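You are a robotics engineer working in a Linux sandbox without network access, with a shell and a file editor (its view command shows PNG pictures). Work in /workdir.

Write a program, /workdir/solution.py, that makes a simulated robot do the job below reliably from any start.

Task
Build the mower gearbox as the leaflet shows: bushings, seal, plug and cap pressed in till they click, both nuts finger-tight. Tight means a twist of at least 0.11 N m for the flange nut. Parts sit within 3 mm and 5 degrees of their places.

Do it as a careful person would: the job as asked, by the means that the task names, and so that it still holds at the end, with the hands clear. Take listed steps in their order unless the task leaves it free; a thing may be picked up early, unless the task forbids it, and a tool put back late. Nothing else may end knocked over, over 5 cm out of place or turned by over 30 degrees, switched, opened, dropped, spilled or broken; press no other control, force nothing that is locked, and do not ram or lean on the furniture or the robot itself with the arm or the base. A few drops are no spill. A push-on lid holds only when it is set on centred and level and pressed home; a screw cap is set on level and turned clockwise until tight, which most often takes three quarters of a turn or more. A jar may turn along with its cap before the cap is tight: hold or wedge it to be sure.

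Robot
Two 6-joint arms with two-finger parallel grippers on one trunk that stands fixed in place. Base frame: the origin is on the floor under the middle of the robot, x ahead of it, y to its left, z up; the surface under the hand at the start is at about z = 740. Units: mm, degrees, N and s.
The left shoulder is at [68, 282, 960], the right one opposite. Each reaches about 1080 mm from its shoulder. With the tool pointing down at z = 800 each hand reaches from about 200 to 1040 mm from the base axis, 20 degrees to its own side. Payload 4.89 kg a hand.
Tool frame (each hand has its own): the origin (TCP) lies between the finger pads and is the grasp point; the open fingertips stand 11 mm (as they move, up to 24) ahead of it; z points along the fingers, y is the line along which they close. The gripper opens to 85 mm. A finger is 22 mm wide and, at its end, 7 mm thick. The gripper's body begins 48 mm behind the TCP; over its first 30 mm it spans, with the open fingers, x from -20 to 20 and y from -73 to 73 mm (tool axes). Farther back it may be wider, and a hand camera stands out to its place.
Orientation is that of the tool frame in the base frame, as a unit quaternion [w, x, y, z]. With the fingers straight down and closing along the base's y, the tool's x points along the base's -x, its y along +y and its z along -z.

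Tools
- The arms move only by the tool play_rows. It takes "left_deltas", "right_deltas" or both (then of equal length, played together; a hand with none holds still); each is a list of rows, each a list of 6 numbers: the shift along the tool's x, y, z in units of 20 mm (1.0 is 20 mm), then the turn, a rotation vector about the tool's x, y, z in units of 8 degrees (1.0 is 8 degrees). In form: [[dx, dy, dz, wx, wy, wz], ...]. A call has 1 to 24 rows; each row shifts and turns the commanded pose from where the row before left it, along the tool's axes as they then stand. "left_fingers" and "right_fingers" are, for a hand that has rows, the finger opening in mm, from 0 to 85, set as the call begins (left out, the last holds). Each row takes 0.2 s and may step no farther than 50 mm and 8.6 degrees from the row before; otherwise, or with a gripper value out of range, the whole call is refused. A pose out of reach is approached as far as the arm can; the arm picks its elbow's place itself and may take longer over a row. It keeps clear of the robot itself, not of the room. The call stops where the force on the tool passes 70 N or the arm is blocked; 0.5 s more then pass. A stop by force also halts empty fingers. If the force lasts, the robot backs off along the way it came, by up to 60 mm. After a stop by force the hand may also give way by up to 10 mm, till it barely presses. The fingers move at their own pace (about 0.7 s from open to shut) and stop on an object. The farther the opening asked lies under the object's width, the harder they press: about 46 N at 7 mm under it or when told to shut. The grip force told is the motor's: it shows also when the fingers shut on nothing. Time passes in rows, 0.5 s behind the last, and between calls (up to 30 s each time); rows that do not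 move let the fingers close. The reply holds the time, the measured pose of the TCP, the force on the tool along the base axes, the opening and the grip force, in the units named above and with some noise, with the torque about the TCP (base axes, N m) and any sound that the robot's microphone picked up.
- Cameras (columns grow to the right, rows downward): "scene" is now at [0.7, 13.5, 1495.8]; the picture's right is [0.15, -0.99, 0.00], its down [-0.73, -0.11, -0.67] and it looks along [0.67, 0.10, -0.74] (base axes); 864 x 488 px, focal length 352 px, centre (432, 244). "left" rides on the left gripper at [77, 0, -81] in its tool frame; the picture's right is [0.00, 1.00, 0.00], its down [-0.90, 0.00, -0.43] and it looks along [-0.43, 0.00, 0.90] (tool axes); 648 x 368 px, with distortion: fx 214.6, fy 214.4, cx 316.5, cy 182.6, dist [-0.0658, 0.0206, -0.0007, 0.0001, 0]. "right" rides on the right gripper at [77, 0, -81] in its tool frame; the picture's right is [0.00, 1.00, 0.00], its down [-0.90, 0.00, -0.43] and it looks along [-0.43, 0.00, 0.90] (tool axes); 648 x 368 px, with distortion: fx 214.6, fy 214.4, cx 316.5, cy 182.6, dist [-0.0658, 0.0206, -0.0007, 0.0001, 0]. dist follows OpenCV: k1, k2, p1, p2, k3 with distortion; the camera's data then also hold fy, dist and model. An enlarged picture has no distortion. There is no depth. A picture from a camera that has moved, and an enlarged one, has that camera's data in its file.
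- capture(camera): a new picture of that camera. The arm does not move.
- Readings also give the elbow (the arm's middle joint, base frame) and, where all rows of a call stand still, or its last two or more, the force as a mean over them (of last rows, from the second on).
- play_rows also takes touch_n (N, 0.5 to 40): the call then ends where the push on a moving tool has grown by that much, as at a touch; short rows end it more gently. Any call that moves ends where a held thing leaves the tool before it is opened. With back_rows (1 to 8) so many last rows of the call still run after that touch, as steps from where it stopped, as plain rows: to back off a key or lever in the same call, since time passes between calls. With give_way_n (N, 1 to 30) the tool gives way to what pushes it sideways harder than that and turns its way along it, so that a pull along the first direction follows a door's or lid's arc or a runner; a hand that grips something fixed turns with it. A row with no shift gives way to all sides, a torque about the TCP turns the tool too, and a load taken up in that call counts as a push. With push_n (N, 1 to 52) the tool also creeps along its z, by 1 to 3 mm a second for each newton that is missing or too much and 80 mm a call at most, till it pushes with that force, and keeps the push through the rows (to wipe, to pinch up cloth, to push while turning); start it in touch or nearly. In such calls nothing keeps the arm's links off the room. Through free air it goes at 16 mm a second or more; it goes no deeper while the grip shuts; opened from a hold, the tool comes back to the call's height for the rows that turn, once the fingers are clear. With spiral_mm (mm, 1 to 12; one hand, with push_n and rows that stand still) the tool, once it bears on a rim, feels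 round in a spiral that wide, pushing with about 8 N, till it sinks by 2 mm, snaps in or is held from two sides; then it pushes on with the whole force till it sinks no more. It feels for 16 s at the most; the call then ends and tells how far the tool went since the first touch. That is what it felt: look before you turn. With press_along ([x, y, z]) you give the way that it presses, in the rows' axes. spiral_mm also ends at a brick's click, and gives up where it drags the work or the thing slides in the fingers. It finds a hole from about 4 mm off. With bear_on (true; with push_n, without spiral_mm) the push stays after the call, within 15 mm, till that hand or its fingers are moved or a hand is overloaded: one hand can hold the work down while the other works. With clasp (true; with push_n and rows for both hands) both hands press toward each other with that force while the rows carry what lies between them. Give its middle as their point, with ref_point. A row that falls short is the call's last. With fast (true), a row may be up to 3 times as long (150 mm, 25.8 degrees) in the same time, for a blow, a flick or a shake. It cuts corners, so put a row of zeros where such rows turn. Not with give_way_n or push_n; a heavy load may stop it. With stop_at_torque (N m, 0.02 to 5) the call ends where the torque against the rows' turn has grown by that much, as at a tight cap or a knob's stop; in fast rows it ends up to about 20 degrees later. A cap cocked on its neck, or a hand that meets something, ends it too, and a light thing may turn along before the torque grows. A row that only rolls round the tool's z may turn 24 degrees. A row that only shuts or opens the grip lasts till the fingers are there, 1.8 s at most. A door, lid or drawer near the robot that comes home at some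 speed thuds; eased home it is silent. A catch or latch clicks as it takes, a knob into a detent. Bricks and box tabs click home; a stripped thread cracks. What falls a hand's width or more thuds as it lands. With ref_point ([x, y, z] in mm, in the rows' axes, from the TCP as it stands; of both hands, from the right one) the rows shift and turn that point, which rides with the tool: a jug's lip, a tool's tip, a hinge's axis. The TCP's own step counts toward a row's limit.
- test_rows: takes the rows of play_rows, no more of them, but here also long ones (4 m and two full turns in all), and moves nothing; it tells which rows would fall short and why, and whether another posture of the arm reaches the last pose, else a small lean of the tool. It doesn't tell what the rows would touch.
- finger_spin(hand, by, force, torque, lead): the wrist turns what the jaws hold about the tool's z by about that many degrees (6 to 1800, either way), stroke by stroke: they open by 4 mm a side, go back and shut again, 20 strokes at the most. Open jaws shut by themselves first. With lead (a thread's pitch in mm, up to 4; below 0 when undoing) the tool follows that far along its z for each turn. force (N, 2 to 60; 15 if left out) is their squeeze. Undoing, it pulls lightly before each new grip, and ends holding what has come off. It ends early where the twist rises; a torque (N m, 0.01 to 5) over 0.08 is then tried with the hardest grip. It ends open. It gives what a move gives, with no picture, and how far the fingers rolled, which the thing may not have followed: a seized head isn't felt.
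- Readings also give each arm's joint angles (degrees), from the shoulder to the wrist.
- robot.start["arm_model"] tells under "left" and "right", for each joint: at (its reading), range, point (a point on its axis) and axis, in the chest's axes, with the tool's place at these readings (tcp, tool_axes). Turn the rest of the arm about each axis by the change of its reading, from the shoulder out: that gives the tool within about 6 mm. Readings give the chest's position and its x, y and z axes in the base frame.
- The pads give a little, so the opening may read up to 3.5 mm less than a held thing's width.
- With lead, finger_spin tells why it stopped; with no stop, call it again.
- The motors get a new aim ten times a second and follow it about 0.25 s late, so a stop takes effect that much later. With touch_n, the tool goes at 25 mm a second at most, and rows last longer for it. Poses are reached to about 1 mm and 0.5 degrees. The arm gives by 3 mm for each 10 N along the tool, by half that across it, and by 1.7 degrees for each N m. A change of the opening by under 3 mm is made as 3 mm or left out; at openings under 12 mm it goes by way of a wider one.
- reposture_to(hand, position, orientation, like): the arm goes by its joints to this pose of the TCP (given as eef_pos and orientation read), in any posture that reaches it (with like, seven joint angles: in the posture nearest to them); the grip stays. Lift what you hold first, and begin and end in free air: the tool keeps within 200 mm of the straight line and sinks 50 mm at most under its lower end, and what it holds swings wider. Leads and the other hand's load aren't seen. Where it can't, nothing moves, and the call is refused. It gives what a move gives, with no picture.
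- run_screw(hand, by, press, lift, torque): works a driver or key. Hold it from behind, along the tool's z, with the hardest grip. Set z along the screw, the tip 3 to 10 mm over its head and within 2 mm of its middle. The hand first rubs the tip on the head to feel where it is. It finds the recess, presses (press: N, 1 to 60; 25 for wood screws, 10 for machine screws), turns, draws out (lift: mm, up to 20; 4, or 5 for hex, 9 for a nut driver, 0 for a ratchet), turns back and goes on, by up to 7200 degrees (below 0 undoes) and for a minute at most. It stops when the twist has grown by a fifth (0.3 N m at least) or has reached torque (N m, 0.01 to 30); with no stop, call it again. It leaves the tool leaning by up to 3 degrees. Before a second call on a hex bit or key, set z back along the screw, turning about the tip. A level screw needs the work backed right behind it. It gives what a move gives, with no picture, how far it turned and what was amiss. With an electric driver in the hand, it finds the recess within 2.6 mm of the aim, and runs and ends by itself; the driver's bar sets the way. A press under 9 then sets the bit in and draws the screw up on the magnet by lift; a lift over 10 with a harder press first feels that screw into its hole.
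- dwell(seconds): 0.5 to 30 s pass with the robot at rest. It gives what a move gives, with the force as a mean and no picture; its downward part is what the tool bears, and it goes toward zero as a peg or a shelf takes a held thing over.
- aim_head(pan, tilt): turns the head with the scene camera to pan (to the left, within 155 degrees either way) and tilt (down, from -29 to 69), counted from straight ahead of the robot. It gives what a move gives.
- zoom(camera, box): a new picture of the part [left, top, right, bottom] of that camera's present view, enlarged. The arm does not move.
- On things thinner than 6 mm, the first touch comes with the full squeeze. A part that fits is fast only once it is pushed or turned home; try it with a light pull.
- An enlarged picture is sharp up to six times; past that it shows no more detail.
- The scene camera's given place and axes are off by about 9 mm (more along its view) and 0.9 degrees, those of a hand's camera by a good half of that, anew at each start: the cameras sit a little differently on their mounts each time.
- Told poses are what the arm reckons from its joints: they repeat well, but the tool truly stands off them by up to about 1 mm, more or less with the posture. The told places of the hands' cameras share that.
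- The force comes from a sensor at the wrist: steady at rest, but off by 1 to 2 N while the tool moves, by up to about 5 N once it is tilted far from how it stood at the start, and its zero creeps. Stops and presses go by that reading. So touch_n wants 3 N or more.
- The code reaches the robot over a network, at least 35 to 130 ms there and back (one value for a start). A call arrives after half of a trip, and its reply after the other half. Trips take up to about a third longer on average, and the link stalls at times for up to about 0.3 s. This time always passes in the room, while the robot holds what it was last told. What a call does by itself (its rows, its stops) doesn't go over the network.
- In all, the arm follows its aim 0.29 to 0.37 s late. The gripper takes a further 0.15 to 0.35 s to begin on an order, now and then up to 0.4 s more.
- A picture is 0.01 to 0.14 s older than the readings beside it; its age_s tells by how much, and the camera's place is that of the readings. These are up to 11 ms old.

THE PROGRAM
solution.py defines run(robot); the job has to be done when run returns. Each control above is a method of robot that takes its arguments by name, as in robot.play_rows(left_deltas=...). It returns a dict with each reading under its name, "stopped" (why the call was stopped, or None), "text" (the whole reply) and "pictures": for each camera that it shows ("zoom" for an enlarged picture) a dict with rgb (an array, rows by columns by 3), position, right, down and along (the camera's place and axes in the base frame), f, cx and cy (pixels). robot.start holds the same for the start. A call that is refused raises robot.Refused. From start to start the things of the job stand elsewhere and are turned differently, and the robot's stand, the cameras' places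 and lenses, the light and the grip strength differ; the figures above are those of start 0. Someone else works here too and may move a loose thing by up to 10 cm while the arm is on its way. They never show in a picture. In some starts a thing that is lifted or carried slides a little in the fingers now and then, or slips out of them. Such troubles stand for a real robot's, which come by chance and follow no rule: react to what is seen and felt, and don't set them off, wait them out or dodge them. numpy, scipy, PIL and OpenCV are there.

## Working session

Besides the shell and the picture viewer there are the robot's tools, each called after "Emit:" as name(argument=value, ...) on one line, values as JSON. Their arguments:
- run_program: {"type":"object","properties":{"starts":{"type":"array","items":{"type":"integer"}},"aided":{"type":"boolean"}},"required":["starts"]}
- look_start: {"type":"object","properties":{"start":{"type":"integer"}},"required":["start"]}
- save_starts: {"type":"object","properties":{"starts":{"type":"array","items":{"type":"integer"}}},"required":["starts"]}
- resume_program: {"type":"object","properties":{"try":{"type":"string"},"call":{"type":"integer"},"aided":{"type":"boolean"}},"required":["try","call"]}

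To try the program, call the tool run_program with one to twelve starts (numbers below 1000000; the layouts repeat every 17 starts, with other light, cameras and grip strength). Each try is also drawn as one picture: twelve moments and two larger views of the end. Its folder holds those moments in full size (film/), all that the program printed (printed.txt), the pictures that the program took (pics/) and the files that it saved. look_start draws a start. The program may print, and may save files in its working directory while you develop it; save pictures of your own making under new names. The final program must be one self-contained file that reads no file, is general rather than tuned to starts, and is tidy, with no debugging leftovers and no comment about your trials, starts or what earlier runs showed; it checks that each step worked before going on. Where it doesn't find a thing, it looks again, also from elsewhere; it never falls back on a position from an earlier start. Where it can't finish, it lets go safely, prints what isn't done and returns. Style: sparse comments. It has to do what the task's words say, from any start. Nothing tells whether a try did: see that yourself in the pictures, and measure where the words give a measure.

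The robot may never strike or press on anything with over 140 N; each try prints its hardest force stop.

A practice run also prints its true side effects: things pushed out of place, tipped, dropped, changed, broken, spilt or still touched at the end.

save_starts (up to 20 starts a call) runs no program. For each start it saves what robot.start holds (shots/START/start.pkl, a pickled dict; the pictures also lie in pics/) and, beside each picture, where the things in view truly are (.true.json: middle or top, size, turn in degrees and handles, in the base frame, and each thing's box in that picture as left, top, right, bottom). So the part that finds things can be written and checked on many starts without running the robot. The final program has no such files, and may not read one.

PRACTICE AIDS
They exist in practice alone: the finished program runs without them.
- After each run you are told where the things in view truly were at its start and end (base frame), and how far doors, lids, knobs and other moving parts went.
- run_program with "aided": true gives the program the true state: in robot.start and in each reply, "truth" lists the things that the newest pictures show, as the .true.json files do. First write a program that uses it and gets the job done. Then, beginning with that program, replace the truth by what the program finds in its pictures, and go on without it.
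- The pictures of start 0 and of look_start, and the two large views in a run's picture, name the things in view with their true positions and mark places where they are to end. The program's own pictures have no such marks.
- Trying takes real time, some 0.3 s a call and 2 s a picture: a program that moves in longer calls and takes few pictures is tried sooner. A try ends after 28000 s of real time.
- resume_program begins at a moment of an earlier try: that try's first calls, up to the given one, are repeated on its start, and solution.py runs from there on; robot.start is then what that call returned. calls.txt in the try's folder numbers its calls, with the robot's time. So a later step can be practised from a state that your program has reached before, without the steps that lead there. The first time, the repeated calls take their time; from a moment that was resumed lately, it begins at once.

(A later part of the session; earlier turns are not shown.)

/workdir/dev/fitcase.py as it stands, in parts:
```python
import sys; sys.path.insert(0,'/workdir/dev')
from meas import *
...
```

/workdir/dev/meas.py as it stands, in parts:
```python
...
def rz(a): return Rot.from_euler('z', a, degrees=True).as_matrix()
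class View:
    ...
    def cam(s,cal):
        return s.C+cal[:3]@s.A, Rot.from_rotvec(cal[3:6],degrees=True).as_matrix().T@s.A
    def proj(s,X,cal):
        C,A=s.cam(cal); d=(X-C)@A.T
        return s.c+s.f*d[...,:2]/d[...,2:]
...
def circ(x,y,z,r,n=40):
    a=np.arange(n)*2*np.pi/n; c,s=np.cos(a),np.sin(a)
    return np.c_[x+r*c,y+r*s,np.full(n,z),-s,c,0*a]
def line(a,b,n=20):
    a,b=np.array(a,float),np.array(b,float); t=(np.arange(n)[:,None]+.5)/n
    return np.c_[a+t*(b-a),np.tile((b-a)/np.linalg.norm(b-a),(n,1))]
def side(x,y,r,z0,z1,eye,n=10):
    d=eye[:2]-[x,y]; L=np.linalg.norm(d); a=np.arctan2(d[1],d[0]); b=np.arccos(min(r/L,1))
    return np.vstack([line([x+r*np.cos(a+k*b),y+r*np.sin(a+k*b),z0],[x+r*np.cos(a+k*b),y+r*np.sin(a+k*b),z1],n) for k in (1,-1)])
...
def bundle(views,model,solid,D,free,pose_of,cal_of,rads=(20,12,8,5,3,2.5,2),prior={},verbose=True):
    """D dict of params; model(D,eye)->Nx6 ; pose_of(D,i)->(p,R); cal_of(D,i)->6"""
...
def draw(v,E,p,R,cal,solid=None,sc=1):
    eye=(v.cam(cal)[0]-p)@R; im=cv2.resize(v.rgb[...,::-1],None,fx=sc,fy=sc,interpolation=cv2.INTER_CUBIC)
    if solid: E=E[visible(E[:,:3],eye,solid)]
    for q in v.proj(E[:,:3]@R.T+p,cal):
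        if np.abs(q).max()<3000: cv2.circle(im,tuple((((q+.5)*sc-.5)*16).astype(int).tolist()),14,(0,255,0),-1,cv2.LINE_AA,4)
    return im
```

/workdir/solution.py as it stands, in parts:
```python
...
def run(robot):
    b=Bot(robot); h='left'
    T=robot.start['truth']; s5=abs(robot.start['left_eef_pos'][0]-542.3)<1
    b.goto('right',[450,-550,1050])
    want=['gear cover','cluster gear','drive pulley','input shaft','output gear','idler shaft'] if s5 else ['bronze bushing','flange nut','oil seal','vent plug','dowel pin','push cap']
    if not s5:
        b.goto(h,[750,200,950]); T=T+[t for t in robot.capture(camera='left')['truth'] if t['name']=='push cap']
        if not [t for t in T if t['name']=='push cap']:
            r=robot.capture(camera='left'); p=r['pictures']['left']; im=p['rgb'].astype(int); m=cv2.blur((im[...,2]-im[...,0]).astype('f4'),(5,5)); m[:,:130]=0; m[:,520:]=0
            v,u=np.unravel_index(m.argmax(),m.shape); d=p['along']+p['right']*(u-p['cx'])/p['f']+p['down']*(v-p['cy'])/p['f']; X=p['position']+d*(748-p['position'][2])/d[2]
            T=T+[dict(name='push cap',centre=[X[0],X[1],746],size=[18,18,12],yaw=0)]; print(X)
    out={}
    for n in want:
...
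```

View /tmp/m0.png

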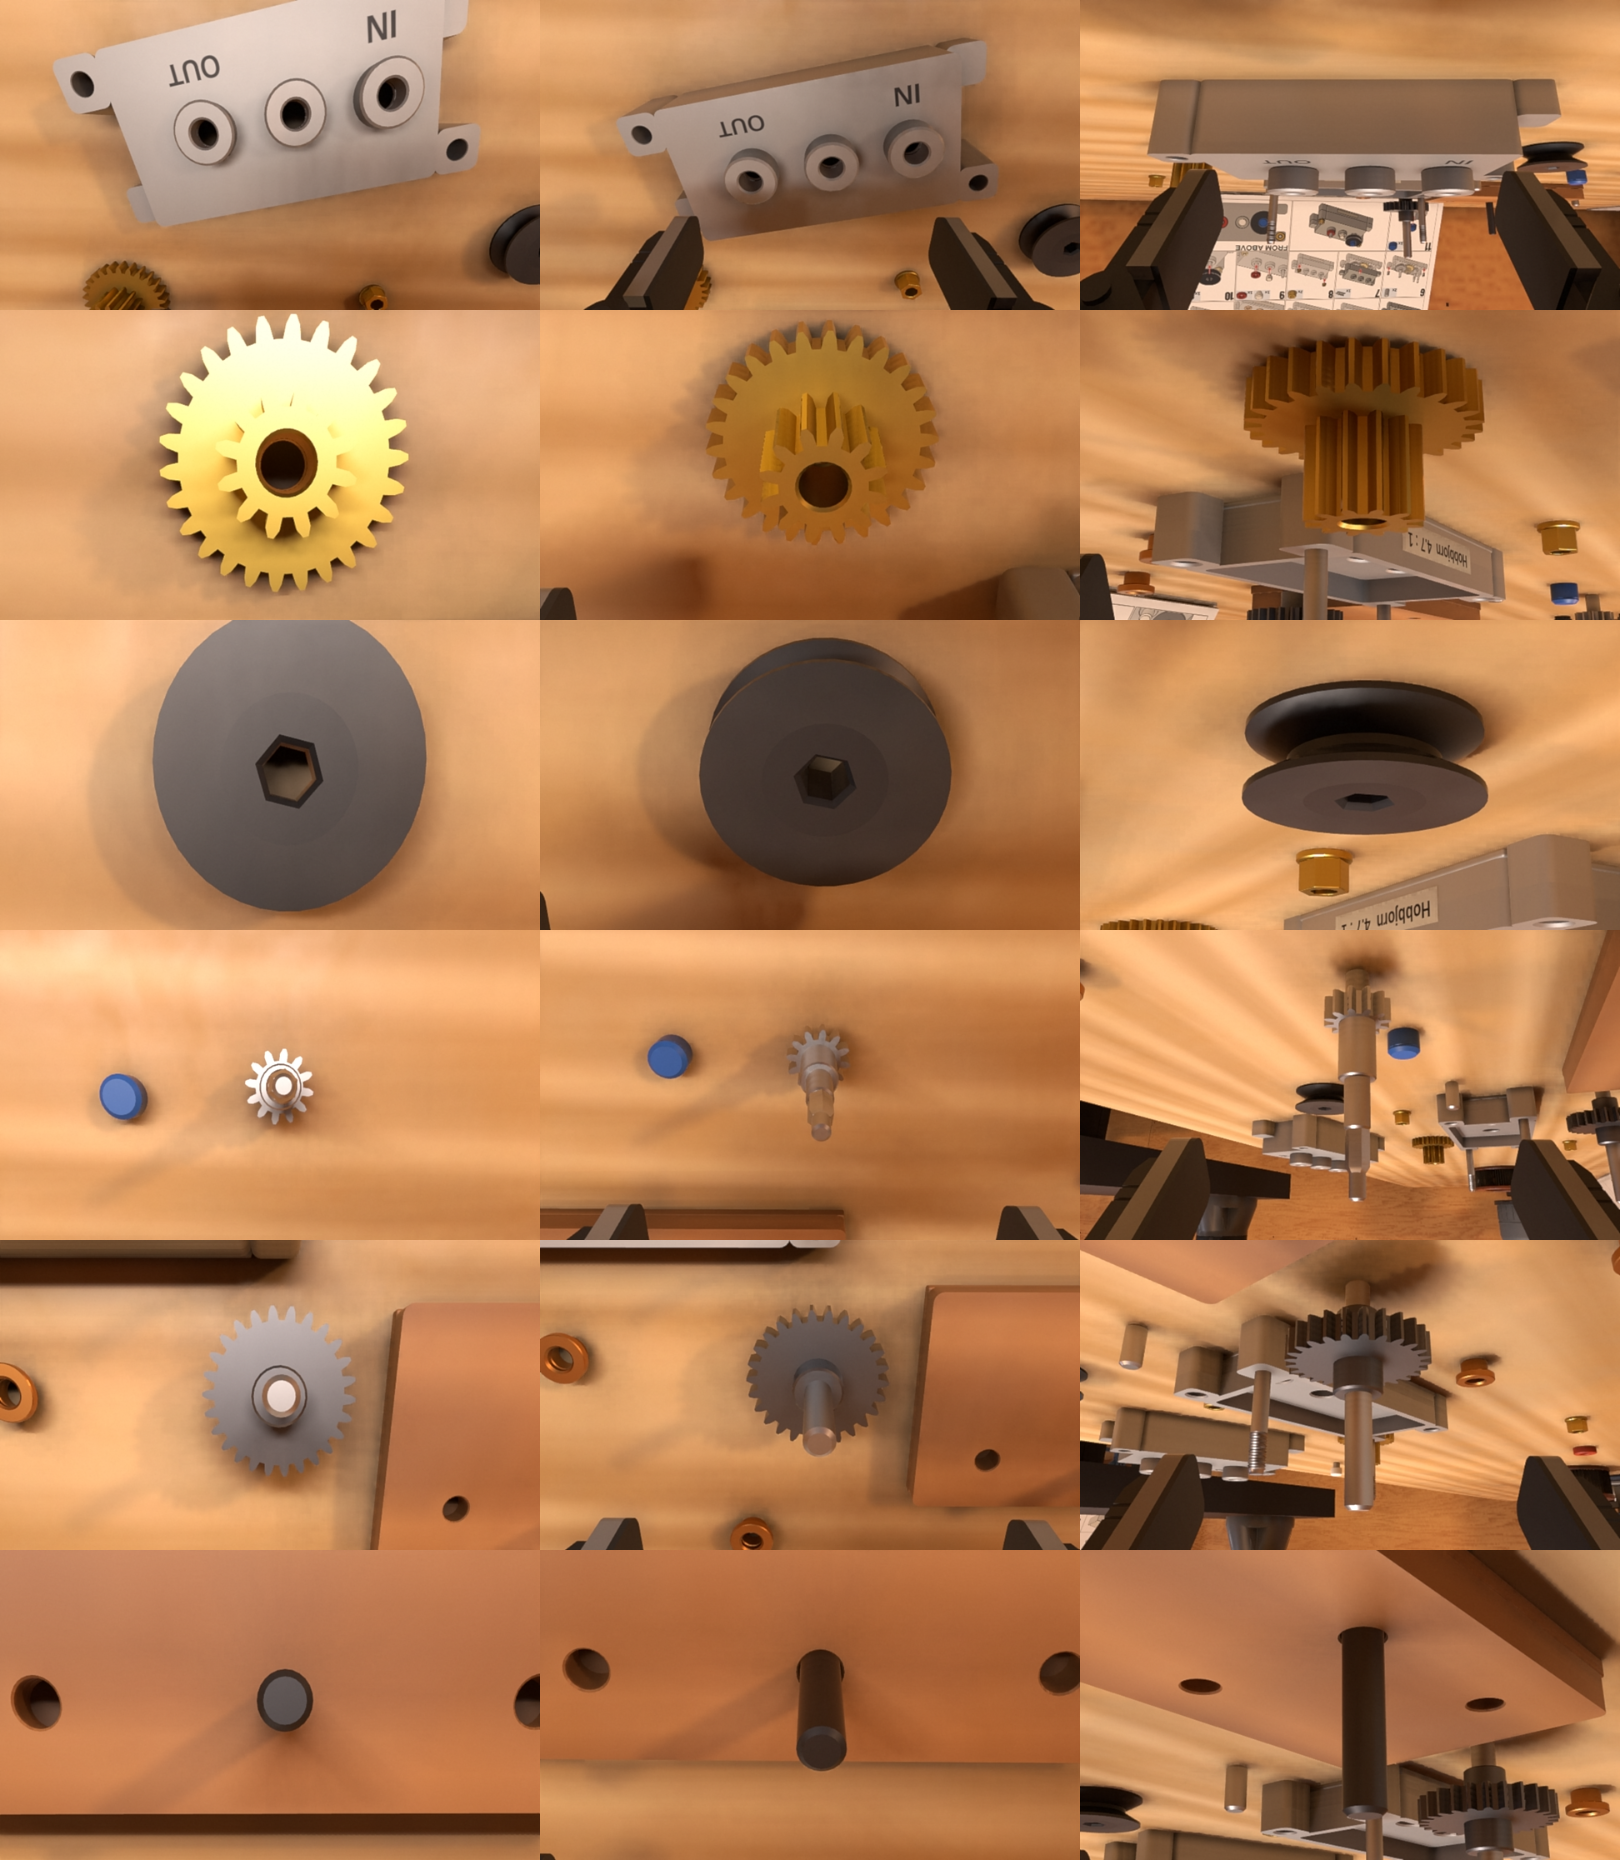

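View /tmp/m1.png

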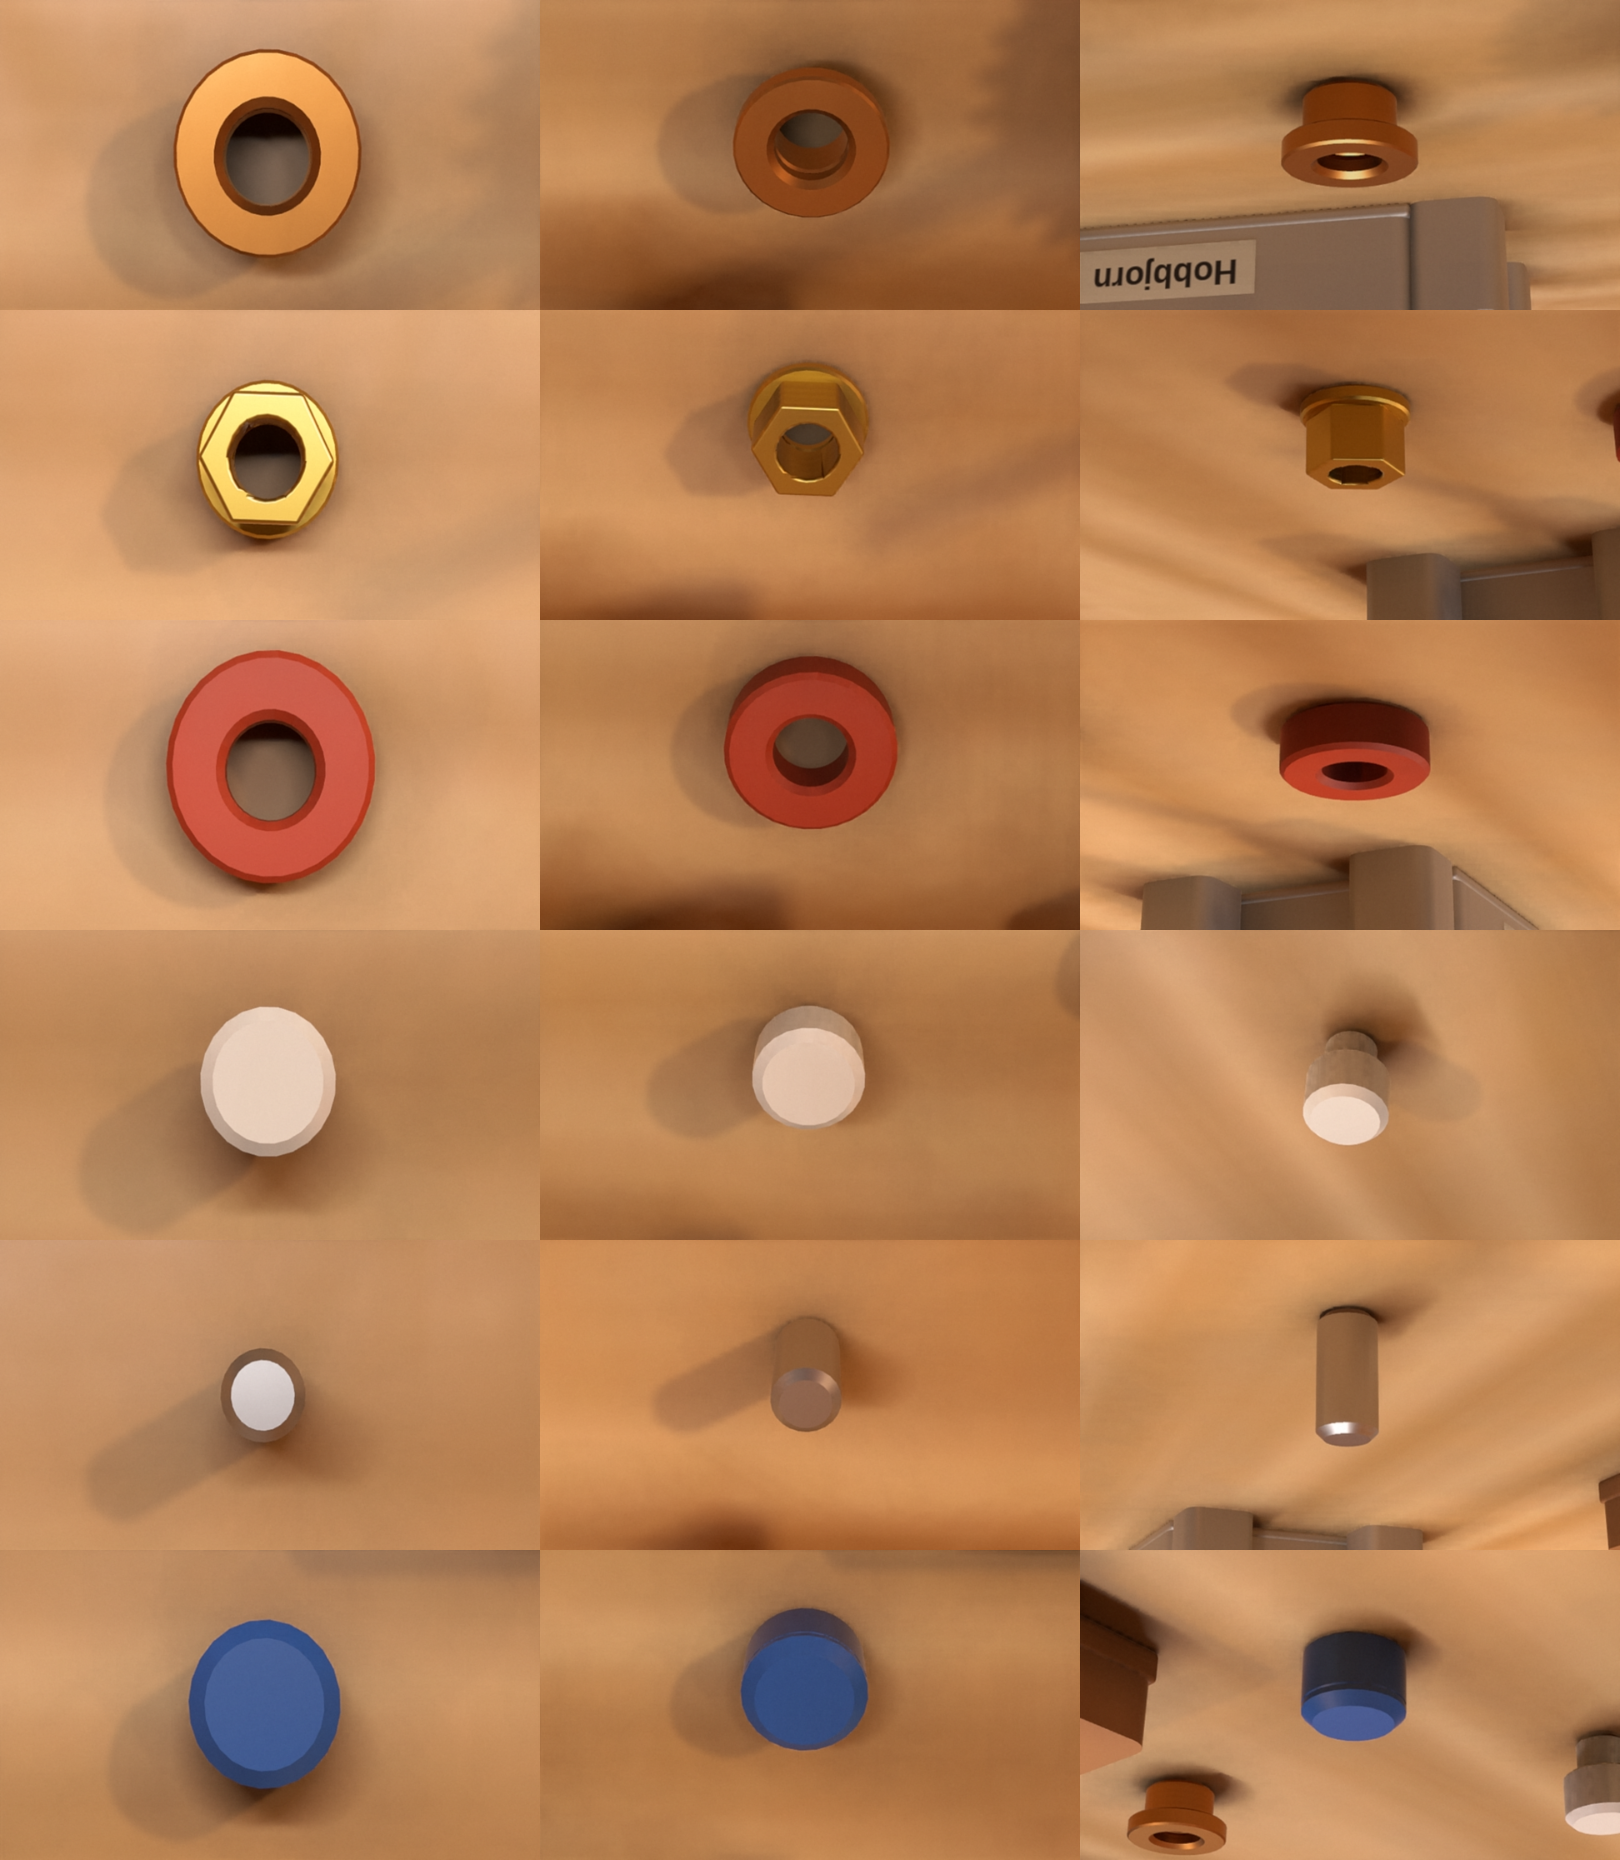

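```bash
cd /workdir; cat > /tmp/a.py <<'EOF'
import sys; sys.path.insert(0,'/workdir/dev')
from meas import *
CAL={5:np.array([-3.19,1.62,-0.75,-0.08,0.04,-0.28]),7:np.array([1.01,4.86,-6.07,0.72,-0.35,0.19])}
def sidewarp(v,cal,c,s,W,H):
    C,_=v.cam(cal); d=np.r_[c-C[:2],0]; d/=np.linalg.norm(d); u=np.cross(d,[0,0,1])
    a,b=np.meshgrid(np.arange(-W/2,W/2,1/s),np.arange(H,-4,-1/s))
    q=v.proj(np.array([*c,740])+a[...,None]*u+b[...,None]*[0,0,1],cal).astype('f4')
    im=cv2.remap(v.rgb,q[...,0],q[...,1],cv2.INTER_CUBIC)[...,::-1].copy()
    return im
def grid(im,s,W,H):
    for z in range(0,H,5):
        y=int((H-z)*s); cv2.line(im,(0,y),(14,y),(0,255,0)); cv2.putText(im,str(z),(16,y+4),0,0.4,(0,255,0))
        for x in range(0,im.shape[1],12): im[min(y,len(im)-1),x]=(0,255,0)
    return im
P=pickle.load(open('runs/006_start5/parts.pkl','rb')); out=[]
for n,W in (('input shaft',40),('output gear',64),('cluster gear',64)):
    c=np.array(P[n]['t']['centre'][:2])+[.7,.7]; im=None
    for p in P[n]['v'][2:]:
        w=sidewarp(View(p),CAL[5],c,10,W,98); im=w if im is None else np.where(cv2.erode(w,np.ones((5,5))).sum(2,keepdims=True)>0,w,im)
    out.append(grid(im,10,W,98))
cv2.imwrite('/tmp/m0.png',np.hstack(out))
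EOF
python3 /tmp/a.py
```

```text
(no output)
```

View /tmp/m0.png

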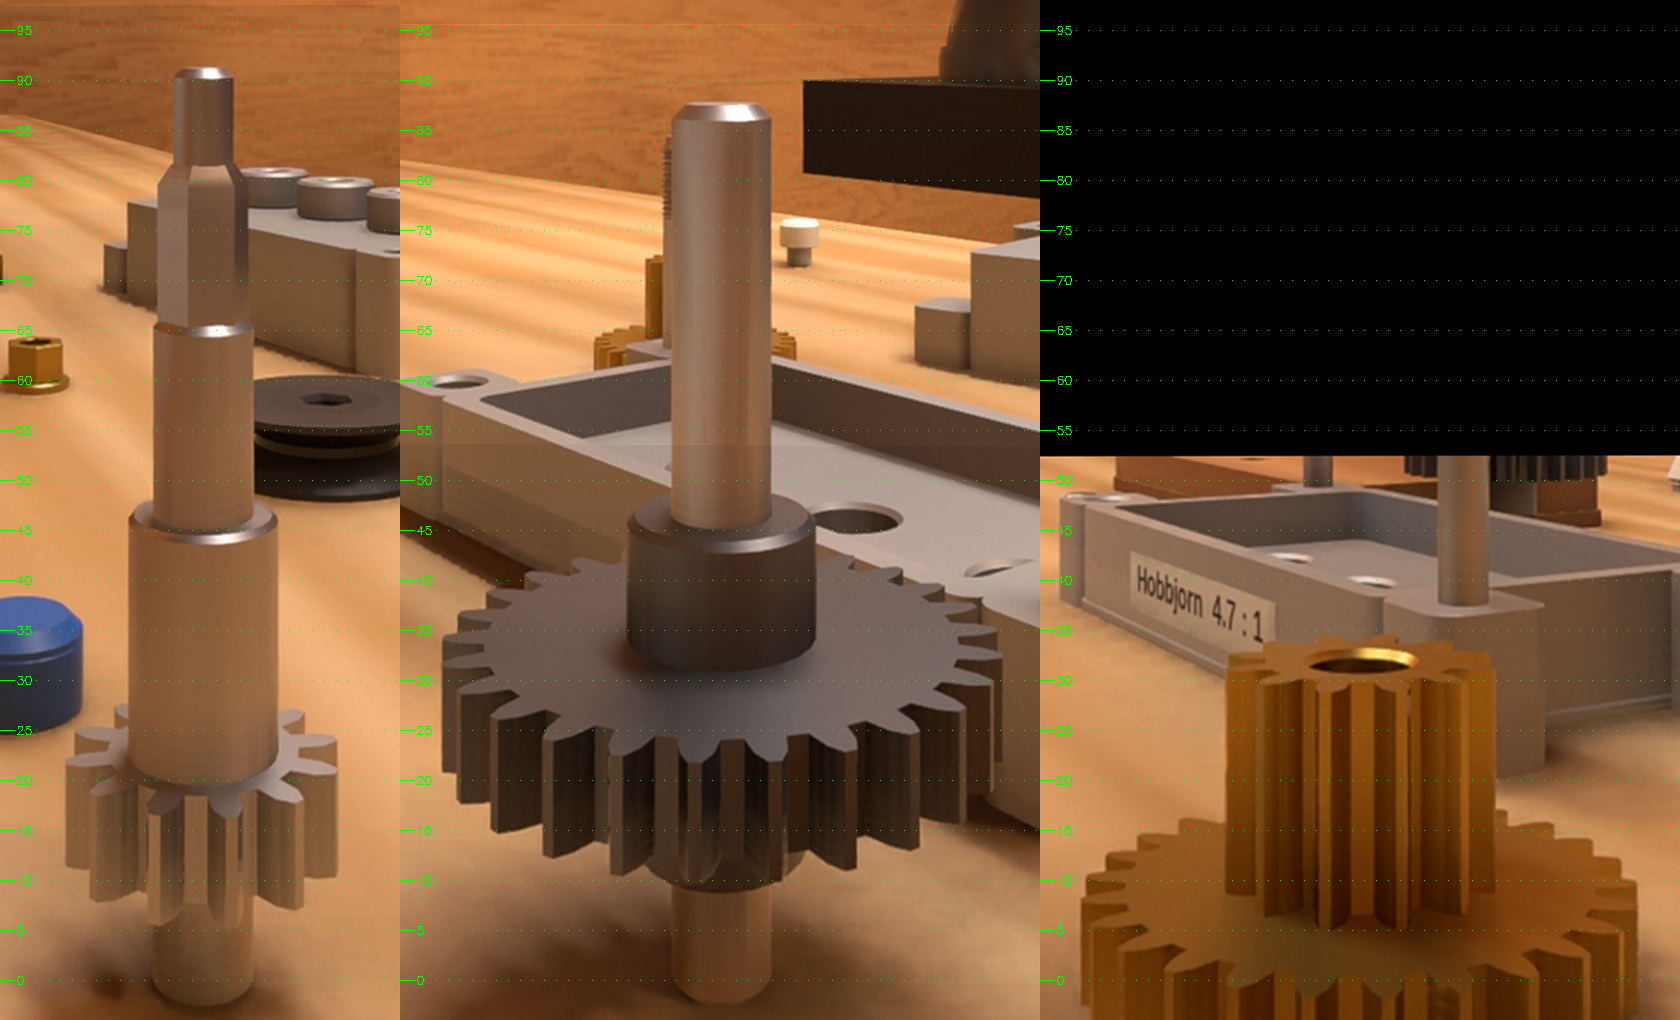

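```bash
cd /workdir; cat > dev/fitparts.py <<'EOF'
import sys; sys.path.insert(0,'/workdir/dev')
from meas import *
CAL={5:np.array([-3.19,1.62,-0.75,-0.08,0.04,-0.28]),7:np.array([1.01,4.86,-6.07,0.72,-0.35,0.19])}
def poly(pts,z,n=4): return np.vstack([line([*pts[i],z],[*pts[(i+1)%len(pts)],z],n) for i in range(len(pts))])
def hexa(af,z,ph=0): a=np.radians(np.arange(6)*60+ph); return poly(np.c_[np.cos(a),np.sin(a)]*af/3**.5,z,6)
def gear(n,rt,wt,rm,wm,rr,wr,z,ph):
    pts=[]
    for k in range(n):
        R=rz(ph+k*360/n)[:2,:2]; pts+=[R@p for p in ([rr,-wr],[rm,-wm],[rt,-wt],[rt,wt],[rm,wm],[rr,wr])]
    return poly(pts,z,1)
def cyl(Q,r,z0,z1,ri=-1,x=0): 
    d=np.hypot(Q[...,0]-x,Q[...,1]); return (d<r-.1)&(d>ri+.1)&(Q[...,2]>z0+.1)&(Q[...,2]<z1-.1)
M={}
M['bronze bushing']=(dict(H=12,ro=11,rt=10.5,zc=11.5,zf=8,rb=7.7,ri=6.2,rj=5.2,zj=11),
 lambda D,e,i:np.vstack([circ(0,0,D['H'],D['rt']),circ(0,0,D['zc'],D['ro']),circ(0,0,D['zf'],D['ro']),circ(0,0,D['H'],D['ri']),circ(0,0,D['zj'],D['rj']),side(0,0,D['rb'],1,8,e),side(0,0,D['ro'],8.2,11,e,4)]),
 lambda D,Q:cyl(Q,D['ro'],D['zf'],D['zc'],D['rj'])|cyl(Q,D['rb'],0,D['zf']+1,D['rj']))
M['oil seal']=(dict(H=8,ro=12,rt=11.4,zc=7.4,zf=.6,ri=6.2,rj=5.2,zj=7),
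 lambda D,e,i:np.vstack([circ(0,0,D['H'],D['rt']),circ(0,0,D['zc'],D['ro']),circ(0,0,D['zf'],D['ro']),circ(0,0,D['H'],D['ri']),circ(0,0,D['zj'],D['rj']),side(0,0,D['ro'],1,7,e,6)]),
 lambda D,Q:cyl(Q,D['ro'],0,D['zc'],D['rj']))
M['vent plug']=(dict(H=18,ro=8,rt=6.5,zc=16.5,zf=8,rb=5),
 lambda D,e,i:np.vstack([circ(0,0,D['H'],D['rt']),circ(0,0,D['zc'],D['ro']),circ(0,0,D['zf'],D['ro']),side(0,0,D['rb'],1,7,e),side(0,0,D['ro'],9,16,e,8)]),
 lambda D,Q:cyl(Q,D['ro'],D['zf'],D['zc'])|cyl(Q,D['rb'],0,9))
M['push cap']=(dict(H=13,ro=9,rt=7,zc=11,zf=.3),
 lambda D,e,i:np.vstack([circ(0,0,D['H'],D['rt']),circ(0,0,D['zc'],D['ro']),circ(0,0,D['zf'],D['ro']),side(0,0,D['ro'],1,9,e,8)]),
 lambda D,Q:cyl(Q,D['ro'],0,D['zc']))
M['dowel pin']=(dict(H=21,ro=5,rt=3.7,zc=19.7),
 lambda D,e,i:np.vstack([circ(0,0,D['H'],D['rt']),circ(0,0,D['zc'],D['ro']),side(0,0,D['ro'],2,18,e,14)]),
 lambda D,Q:cyl(Q,D['ro'],0,D['zc']))
M['idler shaft']=(dict(H=61,ro=5,rt=3.9,zc=60,zr=18,rr=5.6),
 lambda D,e,i:np.vstack([circ(0,0,D['H'],D['rt']),circ(0,0,D['zc'],D['ro']),side(0,0,D['ro'],22,58,e,20),circ(0,0,D['zr'],D['rr'])]),
 lambda D,Q:cyl(Q,D['ro'],0,D['zc']))
M['flange nut']=(dict(H=12,af=13,ri=4.3,ro=8.8,zf=1.8,ph=0),
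 lambda D,e,i:np.vstack([hexa(D['af'],D['H'],D['ph']),circ(0,0,D['H'],D['ri']),circ(0,0,D['zf'],D['ro'])]),
 lambda D,Q:cyl(Q,6.9,0,D['H'],D['ri']))
M['drive pulley']=(dict(H=15,ro=24,zc=14,zf=1,af=10.3,aj=8.5,zj=14,ph=0),
 lambda D,e,i:np.vstack([circ(0,0,D['H'],D['ro'],70),circ(0,0,D['zf'],D['ro'],70),hexa(D['af'],D['H'],D['ph']),hexa(D['aj'],D['zj'],D['ph'])]),
 lambda D,Q:cyl(Q,D['ro'],D['zc']-.5,D['H'],6)|cyl(Q,15,0,14,5))
M['cluster gear']=(dict(H=32,Z=10,RT=27.5,WT=.6,WM=1.3,RR=23.3,WR=1.7,rt=13.5,wt=.6,wm=1.3,rr=9.4,wr=1.4,ph=0,ph2=0,ri=5.9),
 lambda D,e,i:np.vstack([gear(26,D['RT'],D['WT'],26,D['WM'],D['RR'],D['WR'],D['Z'],D['ph']),gear(12,D['rt'],D['wt'],12,D['wm'],D['rr'],D['wr'],D['H'],D['ph2']),circ(0,0,D['H'],D['ri'])]),
 lambda D,Q:cyl(Q,12.5,0,D['H'])|cyl(Q,24,0,D['Z']))
M['output gear']=(dict(H=87.7,Z=34,RT=27.5,WT=.6,WM=1.3,RR=23.3,WR=1.7,ph=0,rt=3.7,ro=5,zc=86.2,rh=9.4,zh=45.6,rh2=8.6,zh2=46.5),
 lambda D,e,i:np.vstack([gear(26,D['RT'],D['WT'],26,D['WM'],D['RR'],D['WR'],D['Z'],D['ph']),circ(0,0,D['H'],D['rt']),circ(0,0,D['zc'],D['ro']),side(0,0,D['ro'],48,84,e,20),side(0,0,D['rh'],35,45,e),circ(0,0,D['zh'],D['rh']),circ(0,0,D['zh2'],D['rh2'])]),
 lambda D,Q:cyl(Q,5,0,D['zc'])|cyl(Q,D['rh'],12,D['zh'])|cyl(Q,24,23,D['Z']))
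M['input shaft']=(dict(H=91.2,Z=22.7,rt=13.5,wt=.6,wm=1.3,rr=9.4,wr=1.4,ph=0,r0=2.1,r1=3,z1=90.3,af=8,zh=79.5,ph2=0,r2=5,r3=7.5,z3=45.7,z2=65),
 lambda D,e,i:np.vstack([gear(12,D['rt'],D['wt'],12,D['wm'],D['rr'],D['wr'],D['Z'],D['ph']),circ(0,0,D['H'],D['r0'],20),circ(0,0,D['z1'],D['r1'],20),side(0,0,D['r1'],82,90,e),hexa(D['af'],D['zh'],D['ph2']),side(0,0,D['r2'],48,64,e),side(0,0,D['r3'],24,45,e),circ(0,0,D['z3'],D['r3']),circ(0,0,D['z2'],D['r2'])]),
 lambda D,Q:cyl(Q,3,0,D['z1'])|cyl(Q,4,0,D['zh'])|cyl(Q,5,0,65)|cyl(Q,7.5,12,D['z3'])|cyl(Q,10,12,D['Z']))
def cover(D,e,i):
    E=[]; H=D['H']
    for s in (1,-1):
        E+=[line([-60,s*D['W'],H],[60,s*D['W'],H],40),line([s*D['L'],-14,H],[s*D['L'],14,H],16),circ(-s*D['eu'],s*D['ev'],H,D['rs'],24)]
        E+=[line([-s*87.5,s*23,H],[-s*87.5,s*33,H],8),line([s*87.5,s*23,D['E']],[s*87.5,s*33,D['E']],8),line([s*73,s*38,D['E']],[s*83,s*38,D['E']],8),line([s*73,s*18,D['E']],[s*83,s*18,D['E']],8)]
    for k in range(3): x=-45+38*k; E+=[circ(x,0,D['B'],D['rb']),circ(x,0,D['B'],D['ri']),circ(x,0,D['zj'],D['rj']),side(x,0,D['ro'],H+1,D['B']-1,e,5)]
    return np.vstack(E)
M['gear cover']=(dict(H=37,W=38,L=69,eu=78,ev=28,rs=4.7,E=23,B=45,rb=11.3,ro=12,ri=6.2,rj=5.3,zj=44),cover,
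 lambda D,Q:((np.abs(Q[...,0])<68.8)&(np.abs(Q[...,1])<37.8)&(Q[...,2]<D['H']-.2))|cyl(Q,12,0,D['B']-.7,5.3,-45)|cyl(Q,12,0,D['B']-.7,5.3,-7)|cyl(Q,12,0,D['B']-.7,5.3,31))
def score(v,E,p,R,cal):
    eye=(v.cam(cal)[0]-p)@R; X=E[:,:3]@R.T+p; uv=v.proj(X,cal); t=v.proj(X+.1*E[:,3:]@R.T,cal)-uv; t/=np.linalg.norm(t,axis=1)[:,None]; n=np.c_[t[:,1],-t[:,0]]
    f=lambda q:cv2.remap(v.img,q[None,:,0].astype('f4'),q[None,:,1].astype('f4'),1,borderMode=1)[0]
    return np.minimum(np.linalg.norm(f(uv+2*n)-f(uv-2*n),axis=1),.3).mean()
ims=[]
for s in (5,7):
  P=pickle.load(open(f'runs/006_start{s}/parts.pkl','rb'))
  for n,d in P.items():
    if len(sys.argv)>1 and not any(a in n for a in sys.argv[1:]): continue
    D,model,solid=M[n]; D=dict(D); G=list(D); V=[View(p) for p in d['v']]; c=d['t']['centre']; cal=CAL[s]
    D.update(x=c[0],y=c[1],yaw=d['t']['yaw'] if 'cover' in n else 0)
    for i in range(len(V)): D[f'dx{i}']=D[f'dy{i}']=0.
    pose=lambda D,i:(np.array([D['x']+D[f'dx{i}'],D['y']+D[f'dy{i}'],740.]),rz(D['yaw']))
    eye=np.array([0,0,200.]); 
    for rep in range(2):
        E=model(D,eye,0); R=rz(D['yaw']); g=np.arange(-3,3.1,.25)*(1 if 'cap' not in n else 2)
        _,D['x'],D['y']=max((score(V[0],E,np.array([D['x']+a,D['y']+b,740]),R,cal),D['x']+a,D['y']+b) for a in g for b in g)
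        for k in ('ph','ph2'):
            if k in D: D[k]=max(np.arange(0,60,.7),key=lambda a:sum(score(v,model({**D,k:a},eye,0),pose(D,0)[0],R,cal) for v in V[:2]))
    X=[f'd{a}{i}' for a in 'xy' for i in range(1,len(V))]; pr={k:(0,.03) for k in X}; pr.update({k:(D[k],.5) for k in G})
    B=['x','y']+(['yaw'] if 'cover' in n else [])
    bundle(V,model,solid,D,B+X,pose,lambda D,i:cal,rads=(6,4),prior={k:pr[k] for k in X},verbose=False)
    bundle(V,model,solid,D,B+X+G,pose,lambda D,i:cal,rads=(5,4,3,2.5),prior=pr,verbose=False)
    print(n,d['t']['yaw'],{k:round(float(v),2) for k,v in D.items()})
    for i in (0,2):
        p,R=pose(D,i); im=draw(V[i],model(D,(V[i].cam(cal)[0]-p)@R,i),p,R,cal,lambda Q:solid(D,Q)); ims.append(cv2.resize(im[:368,114:534],(315,276),interpolation=cv2.INTER_AREA))
while len(ims)%6: ims.append(ims[0]*0)
cv2.imwrite('/tmp/m0.png',np.vstack([np.hstack(ims[k:k+6]) for k in range(0,len(ims),6)]))
EOF
time python3 dev/fitparts.py
```

```text
gear cover -79.0 {'H': 37.29, 'W': 38.85, 'L': 68.82, 'eu': 77.81, 'ev': 27.96, 'rs': 4.1, 'E': 21.9, 'B': 45.07, 'rb': 11.5, 'ro': 12.43, 'ri': 5.8, 'rj': 5.27, 'zj': 43.88, 'x': 504.02, 'y': 15.05, 'yaw': -78.88, 'dx0': 0.0, 'dy0': 0.0, 'dx1': -0.29, 'dy1': -0.15, 'dx2': 0.02, 'dy2': -0.06}
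cluster gear -162.0 {'H': 31.61, 'Z': 9.7, 'RT': 27.55, 'WT': 0.6, 'WM': 1.4, 'RR': 24.05, 'WR': 1.86, 'rt': 13.23, 'wt': 0.54, 'wm': 0.71, 'rr': 9.63, 'wr': 1.05, 'ph': 12.88, 'ph2': 39.63, 'ri': 5.65, 'x': 617.64, 'y': -86.39, 'yaw': 0.0, 'dx0': 0.0, 'dy0': 0.0, 'dx1': 0.05, 'dy1': 0.23, 'dx2': -0.02, 'dy2': 0.88}
drive pulley 168.0 {'H': 15.08, 'ro': 23.84, 'zc': 14.0, 'zf': 1.57, 'af': 10.6, 'aj': 8.51, 'zj': 13.74, 'ph': 17.53, 'x': 574.04, 'y': 178.16, 'yaw': 0.0, 'dx0': 0.0, 'dy0': 0.0, 'dx1': -0.52, 'dy1': 0.09, 'dx2': -0.18, 'dy2': 0.02}
input shaft -38.0 {'H': 91.38, 'Z': 23.28, 'rt': 13.67, 'wt': 0.63, 'wm': 1.44, 'rr': 9.44, 'wr': 1.52, 'ph': 52.0, 'r0': 2.13, 'r1': 2.99, 'z1': 90.21, 'af': 7.93, 'zh': 80.38, 'ph2': 51.73, 'r2': 4.97, 'r3': 7.46, 'z3': 46.17, 'z2': 65.4, 'x': 657.93, 'y': 340.23, 'yaw': 0.0, 'dx0': 0.0, 'dy0': 0.0, 'dx1': -0.06, 'dy1': 0.21, 'dx2': -0.31, 'dy2': 0.36, 'dx3': -0.36, 'dy3': 0.01, 'dx4': -0.35, 'dy4': -0.02}
output gear 178.0 {'H': 87.74, 'Z': 34.87, 'RT': 27.57, 'WT': 0.57, 'WM': 1.44, 'RR': 23.37, 'WR': 1.88, 'ph': 19.03, 'rt': 3.59, 'ro': 4.96, 'zc': 86.2, 'rh': 9.41, 'zh': 45.98, 'rh2': 8.61, 'zh2': 46.83, 'x': 782.0, 'y': 129.96, 'yaw': 0.0, 'dx0': 0.0, 'dy0': 0.0, 'dx1': -0.32, 'dy1': 0.21, 'dx2': -0.01, 'dy2': 0.37, 'dx3': -0.19, 'dy3': 0.02, 'dx4': -0.1, 'dy4': 0.14}
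idler shaft -90.0 {'H': 60.47, 'ro': 4.91, 'rt': 3.8, 'zc': 59.21, 'zr': 17.84, 'rr': 5.88, 'x': 826.0, 'y': 265.82, 'yaw': 0.0, 'dx0': 0.0, 'dy0': 0.0, 'dx1': -0.3, 'dy1': -0.23, 'dx2': -0.24, 'dy2': -0.03, 'dx3': -0.19, 'dy3': -0.0, 'dx4': -0.2, 'dy4': 0.05}
bronze bushing -175.0 {'H': 11.32, 'ro': 11.01, 'rt': 10.63, 'zc': 10.9, 'zf': 7.48, 'rb': 7.59, 'ri': 6.26, 'rj': 5.25, 'zj': 10.23, 'x': 549.1, 'y': 153.42, 'yaw': 0.0, 'dx0': 0.0, 'dy0': 0.0, 'dx1': 0.26, 'dy1': -0.34, 'dx2': -0.0, 'dy2': -0.22}
flange nut -122.0 {'H': 12.0, 'af': 13.46, 'ri': 4.43, 'ro': 8.75, 'zf': 1.81, 'ph': 27.11, 'x': 620.9, 'y': -97.87, 'yaw': 0.0, 'dx0': 0.0, 'dy0': 0.0, 'dx1': -0.1, 'dy1': -0.05, 'dx2': -0.03, 'dy2': 0.04}
oil seal -106.0 {'H': 7.6, 'ro': 12.18, 'rt': 11.39, 'zc': 6.73, 'zf': 0.33, 'ri': 6.35, 'rj': 5.33, 'zj': 6.54, 'x': 574.3, 'y': -69.46, 'yaw': 0.0, 'dx0': 0.0, 'dy0': 0.0, 'dx1': -0.15, 'dy1': 0.11, 'dx2': -0.05, 'dy2': 0.02}
vent plug 37.0 {'H': 17.64, 'ro': 7.99, 'rt': 6.47, 'zc': 16.12, 'zf': 7.99, 'rb': 5.12, 'x': 843.68, 'y': 146.09, 'yaw': 0.0, 'dx0': 0.0, 'dy0': 0.0, 'dx1': 0.03, 'dy1': -0.02, 'dx2': 0.0, 'dy2': 0.27}
dowel pin 33.0 {'H': 20.97, 'ro': 4.99, 'rt': 3.71, 'zc': 19.61, 'x': 604.75, 'y': 303.82, 'yaw': 0.0, 'dx0': 0.0, 'dy0': 0.0, 'dx1': -0.04, 'dy1': -0.16, 'dx2': -0.3, 'dy2': -0.01}
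push cap 0 {'H': 12.11, 'ro': 8.97, 'rt': 6.98, 'zc': 10.05, 'zf': -0.68, 'x': 826.51, 'y': 204.4, 'yaw': 0.0, 'dx0': 0.0, 'dy0': 0.0, 'dx1': 0.46, 'dy1': -0.3, 'dx2': -0.26, 'dy2': -0.0}/workdir/dev/meas.py:34: RuntimeWarning: divide by zero encountered in scalar divide
  d=eye[:2]-[x,y]; L=np.linalg.norm(d); a=np.arctan2(d[1],d[0]); b=np.arccos(min(r/L,1))

real	0m36.733s
user	0m47.909s
sys	0m0.080s
```

View /tmp/m0.png

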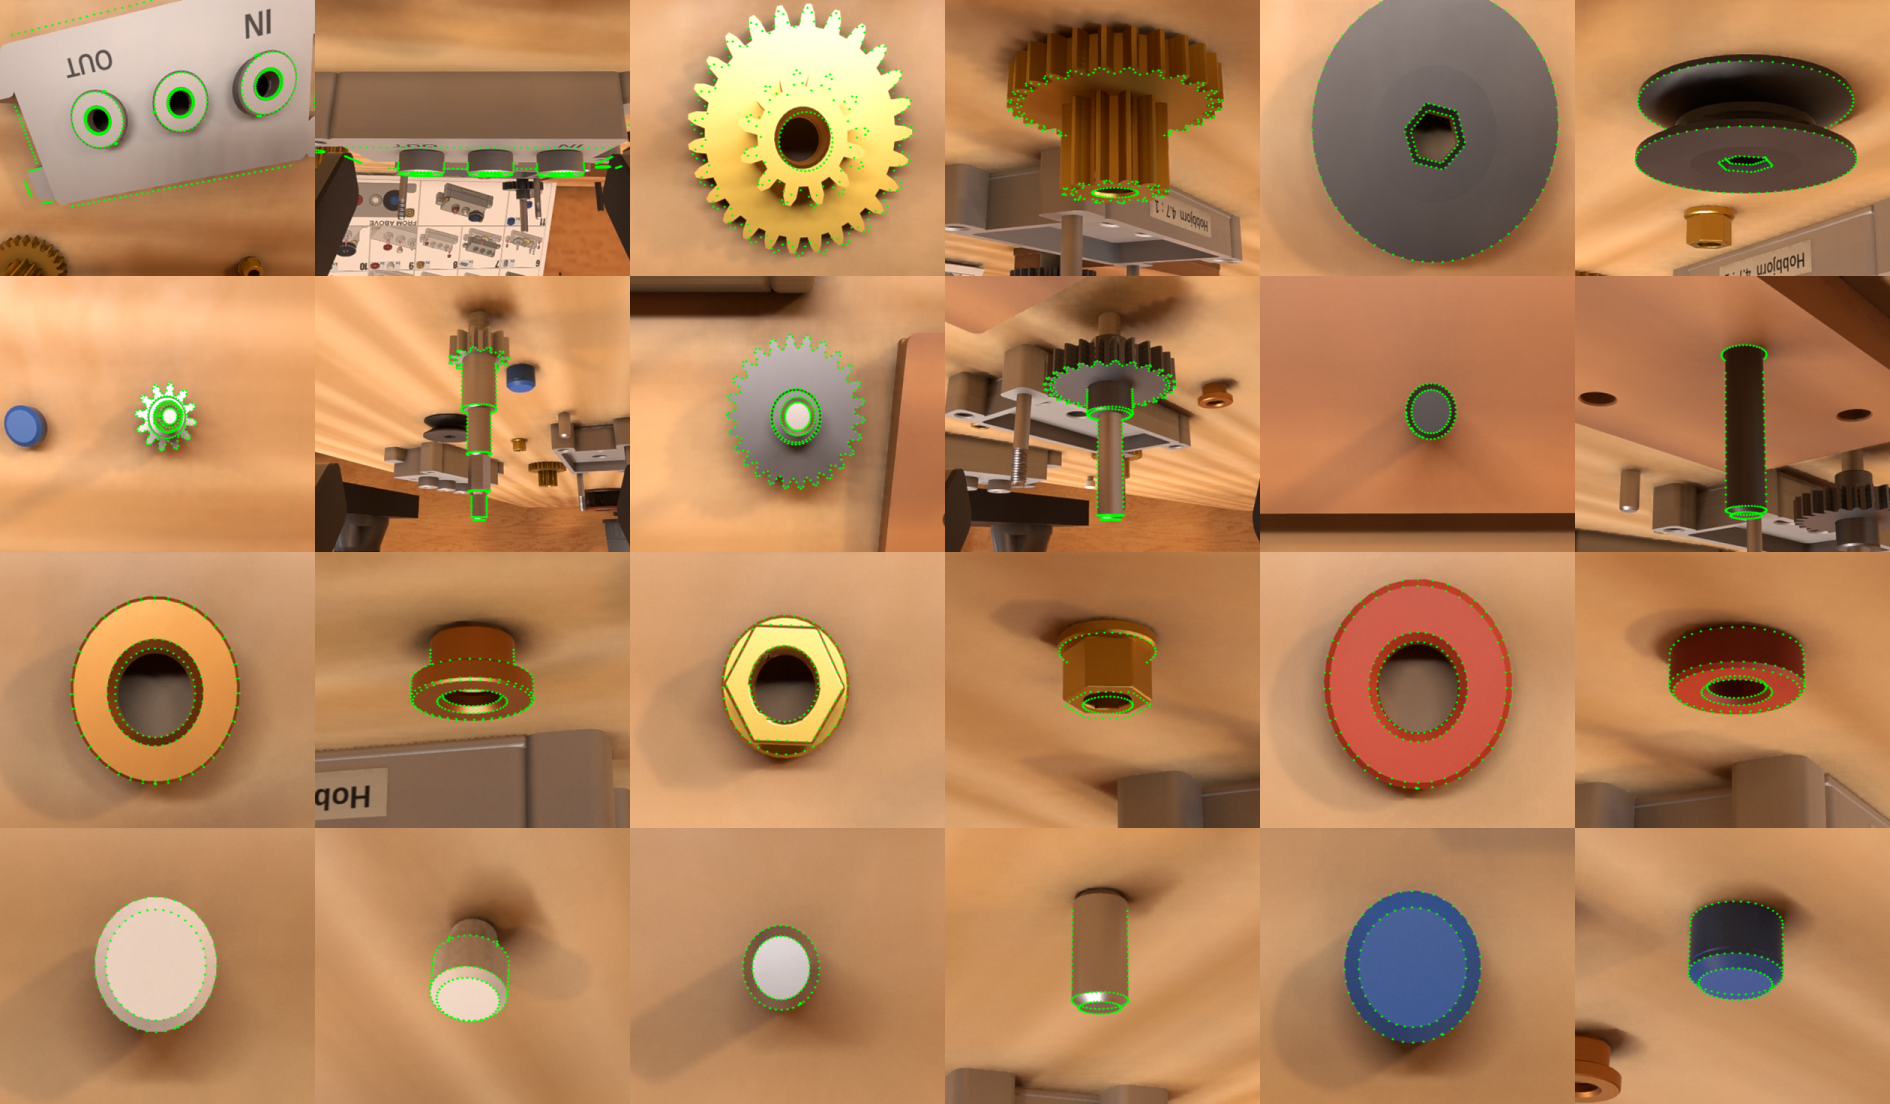

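```bash
cd /workdir; sed -i "s/dict(H=37,W=38,L=69,eu=78,ev=28,rs=4.7,E=23/dict(H=35,W=38,L=69,eu=78,ev=28,rs=4.4,E=21/; s/D.update(x=c\[0\],y=c\[1\]/D.update(x=c[0]+.9,y=c[1]+.9/; s/g=np.arange(-3,3.1,.25)\*(1 if 'cap' not in n else 2)/g=np.arange(-.5,.6,.25)/" dev/fitparts.py; python3 dev/fitparts.py cover cluster 2>/dev/null; python3 - <<'EOF'
import pickle,cv2,numpy as np
a=cv2.imread('/tmp/m0.png')[:, :1260]
F={**pickle.load(open('/workdir/runs/006_start5/fing.pkl','rb')),**pickle.load(open('/workdir/runs/006_start7/fing.pkl','rb'))}
b=np.hstack([cv2.resize(F[w]['rgb'][...,::-1],(420,240)) for w in (40,20,0)])
cv2.imwrite('/tmp/m0.png',np.vstack([a,b]))
EOF
```

```text
gear cover -79.0 {'H': 32.91, 'W': 37.86, 'L': 68.82, 'eu': 77.61, 'ev': 27.8, 'rs': 4.45, 'E': 21.68, 'B': 45.24, 'rb': 11.49, 'ro': 12.41, 'ri': 5.77, 'rj': 5.26, 'zj': 44.06, 'x': 504.03, 'y': 15.04, 'yaw': -78.88, 'dx0': 0.0, 'dy0': 0.0, 'dx1': -0.41, 'dy1': -0.15, 'dx2': 0.47, 'dy2': 0.02}
cluster gear -162.0 {'H': 31.81, 'Z': 9.88, 'RT': 27.63, 'WT': 0.55, 'WM': 1.42, 'RR': 23.39, 'WR': 1.87, 'rt': 13.68, 'wt': 0.6, 'wm': 1.39, 'rr': 9.41, 'wr': 1.49, 'ph': 10.71, 'ph2': 17.62, 'ri': 5.88, 'x': 616.94, 'y': -87.14, 'yaw': 0.0, 'dx0': 0.0, 'dy0': 0.0, 'dx1': -0.08, 'dy1': 0.37, 'dx2': 0.05, 'dy2': 0.49}
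```

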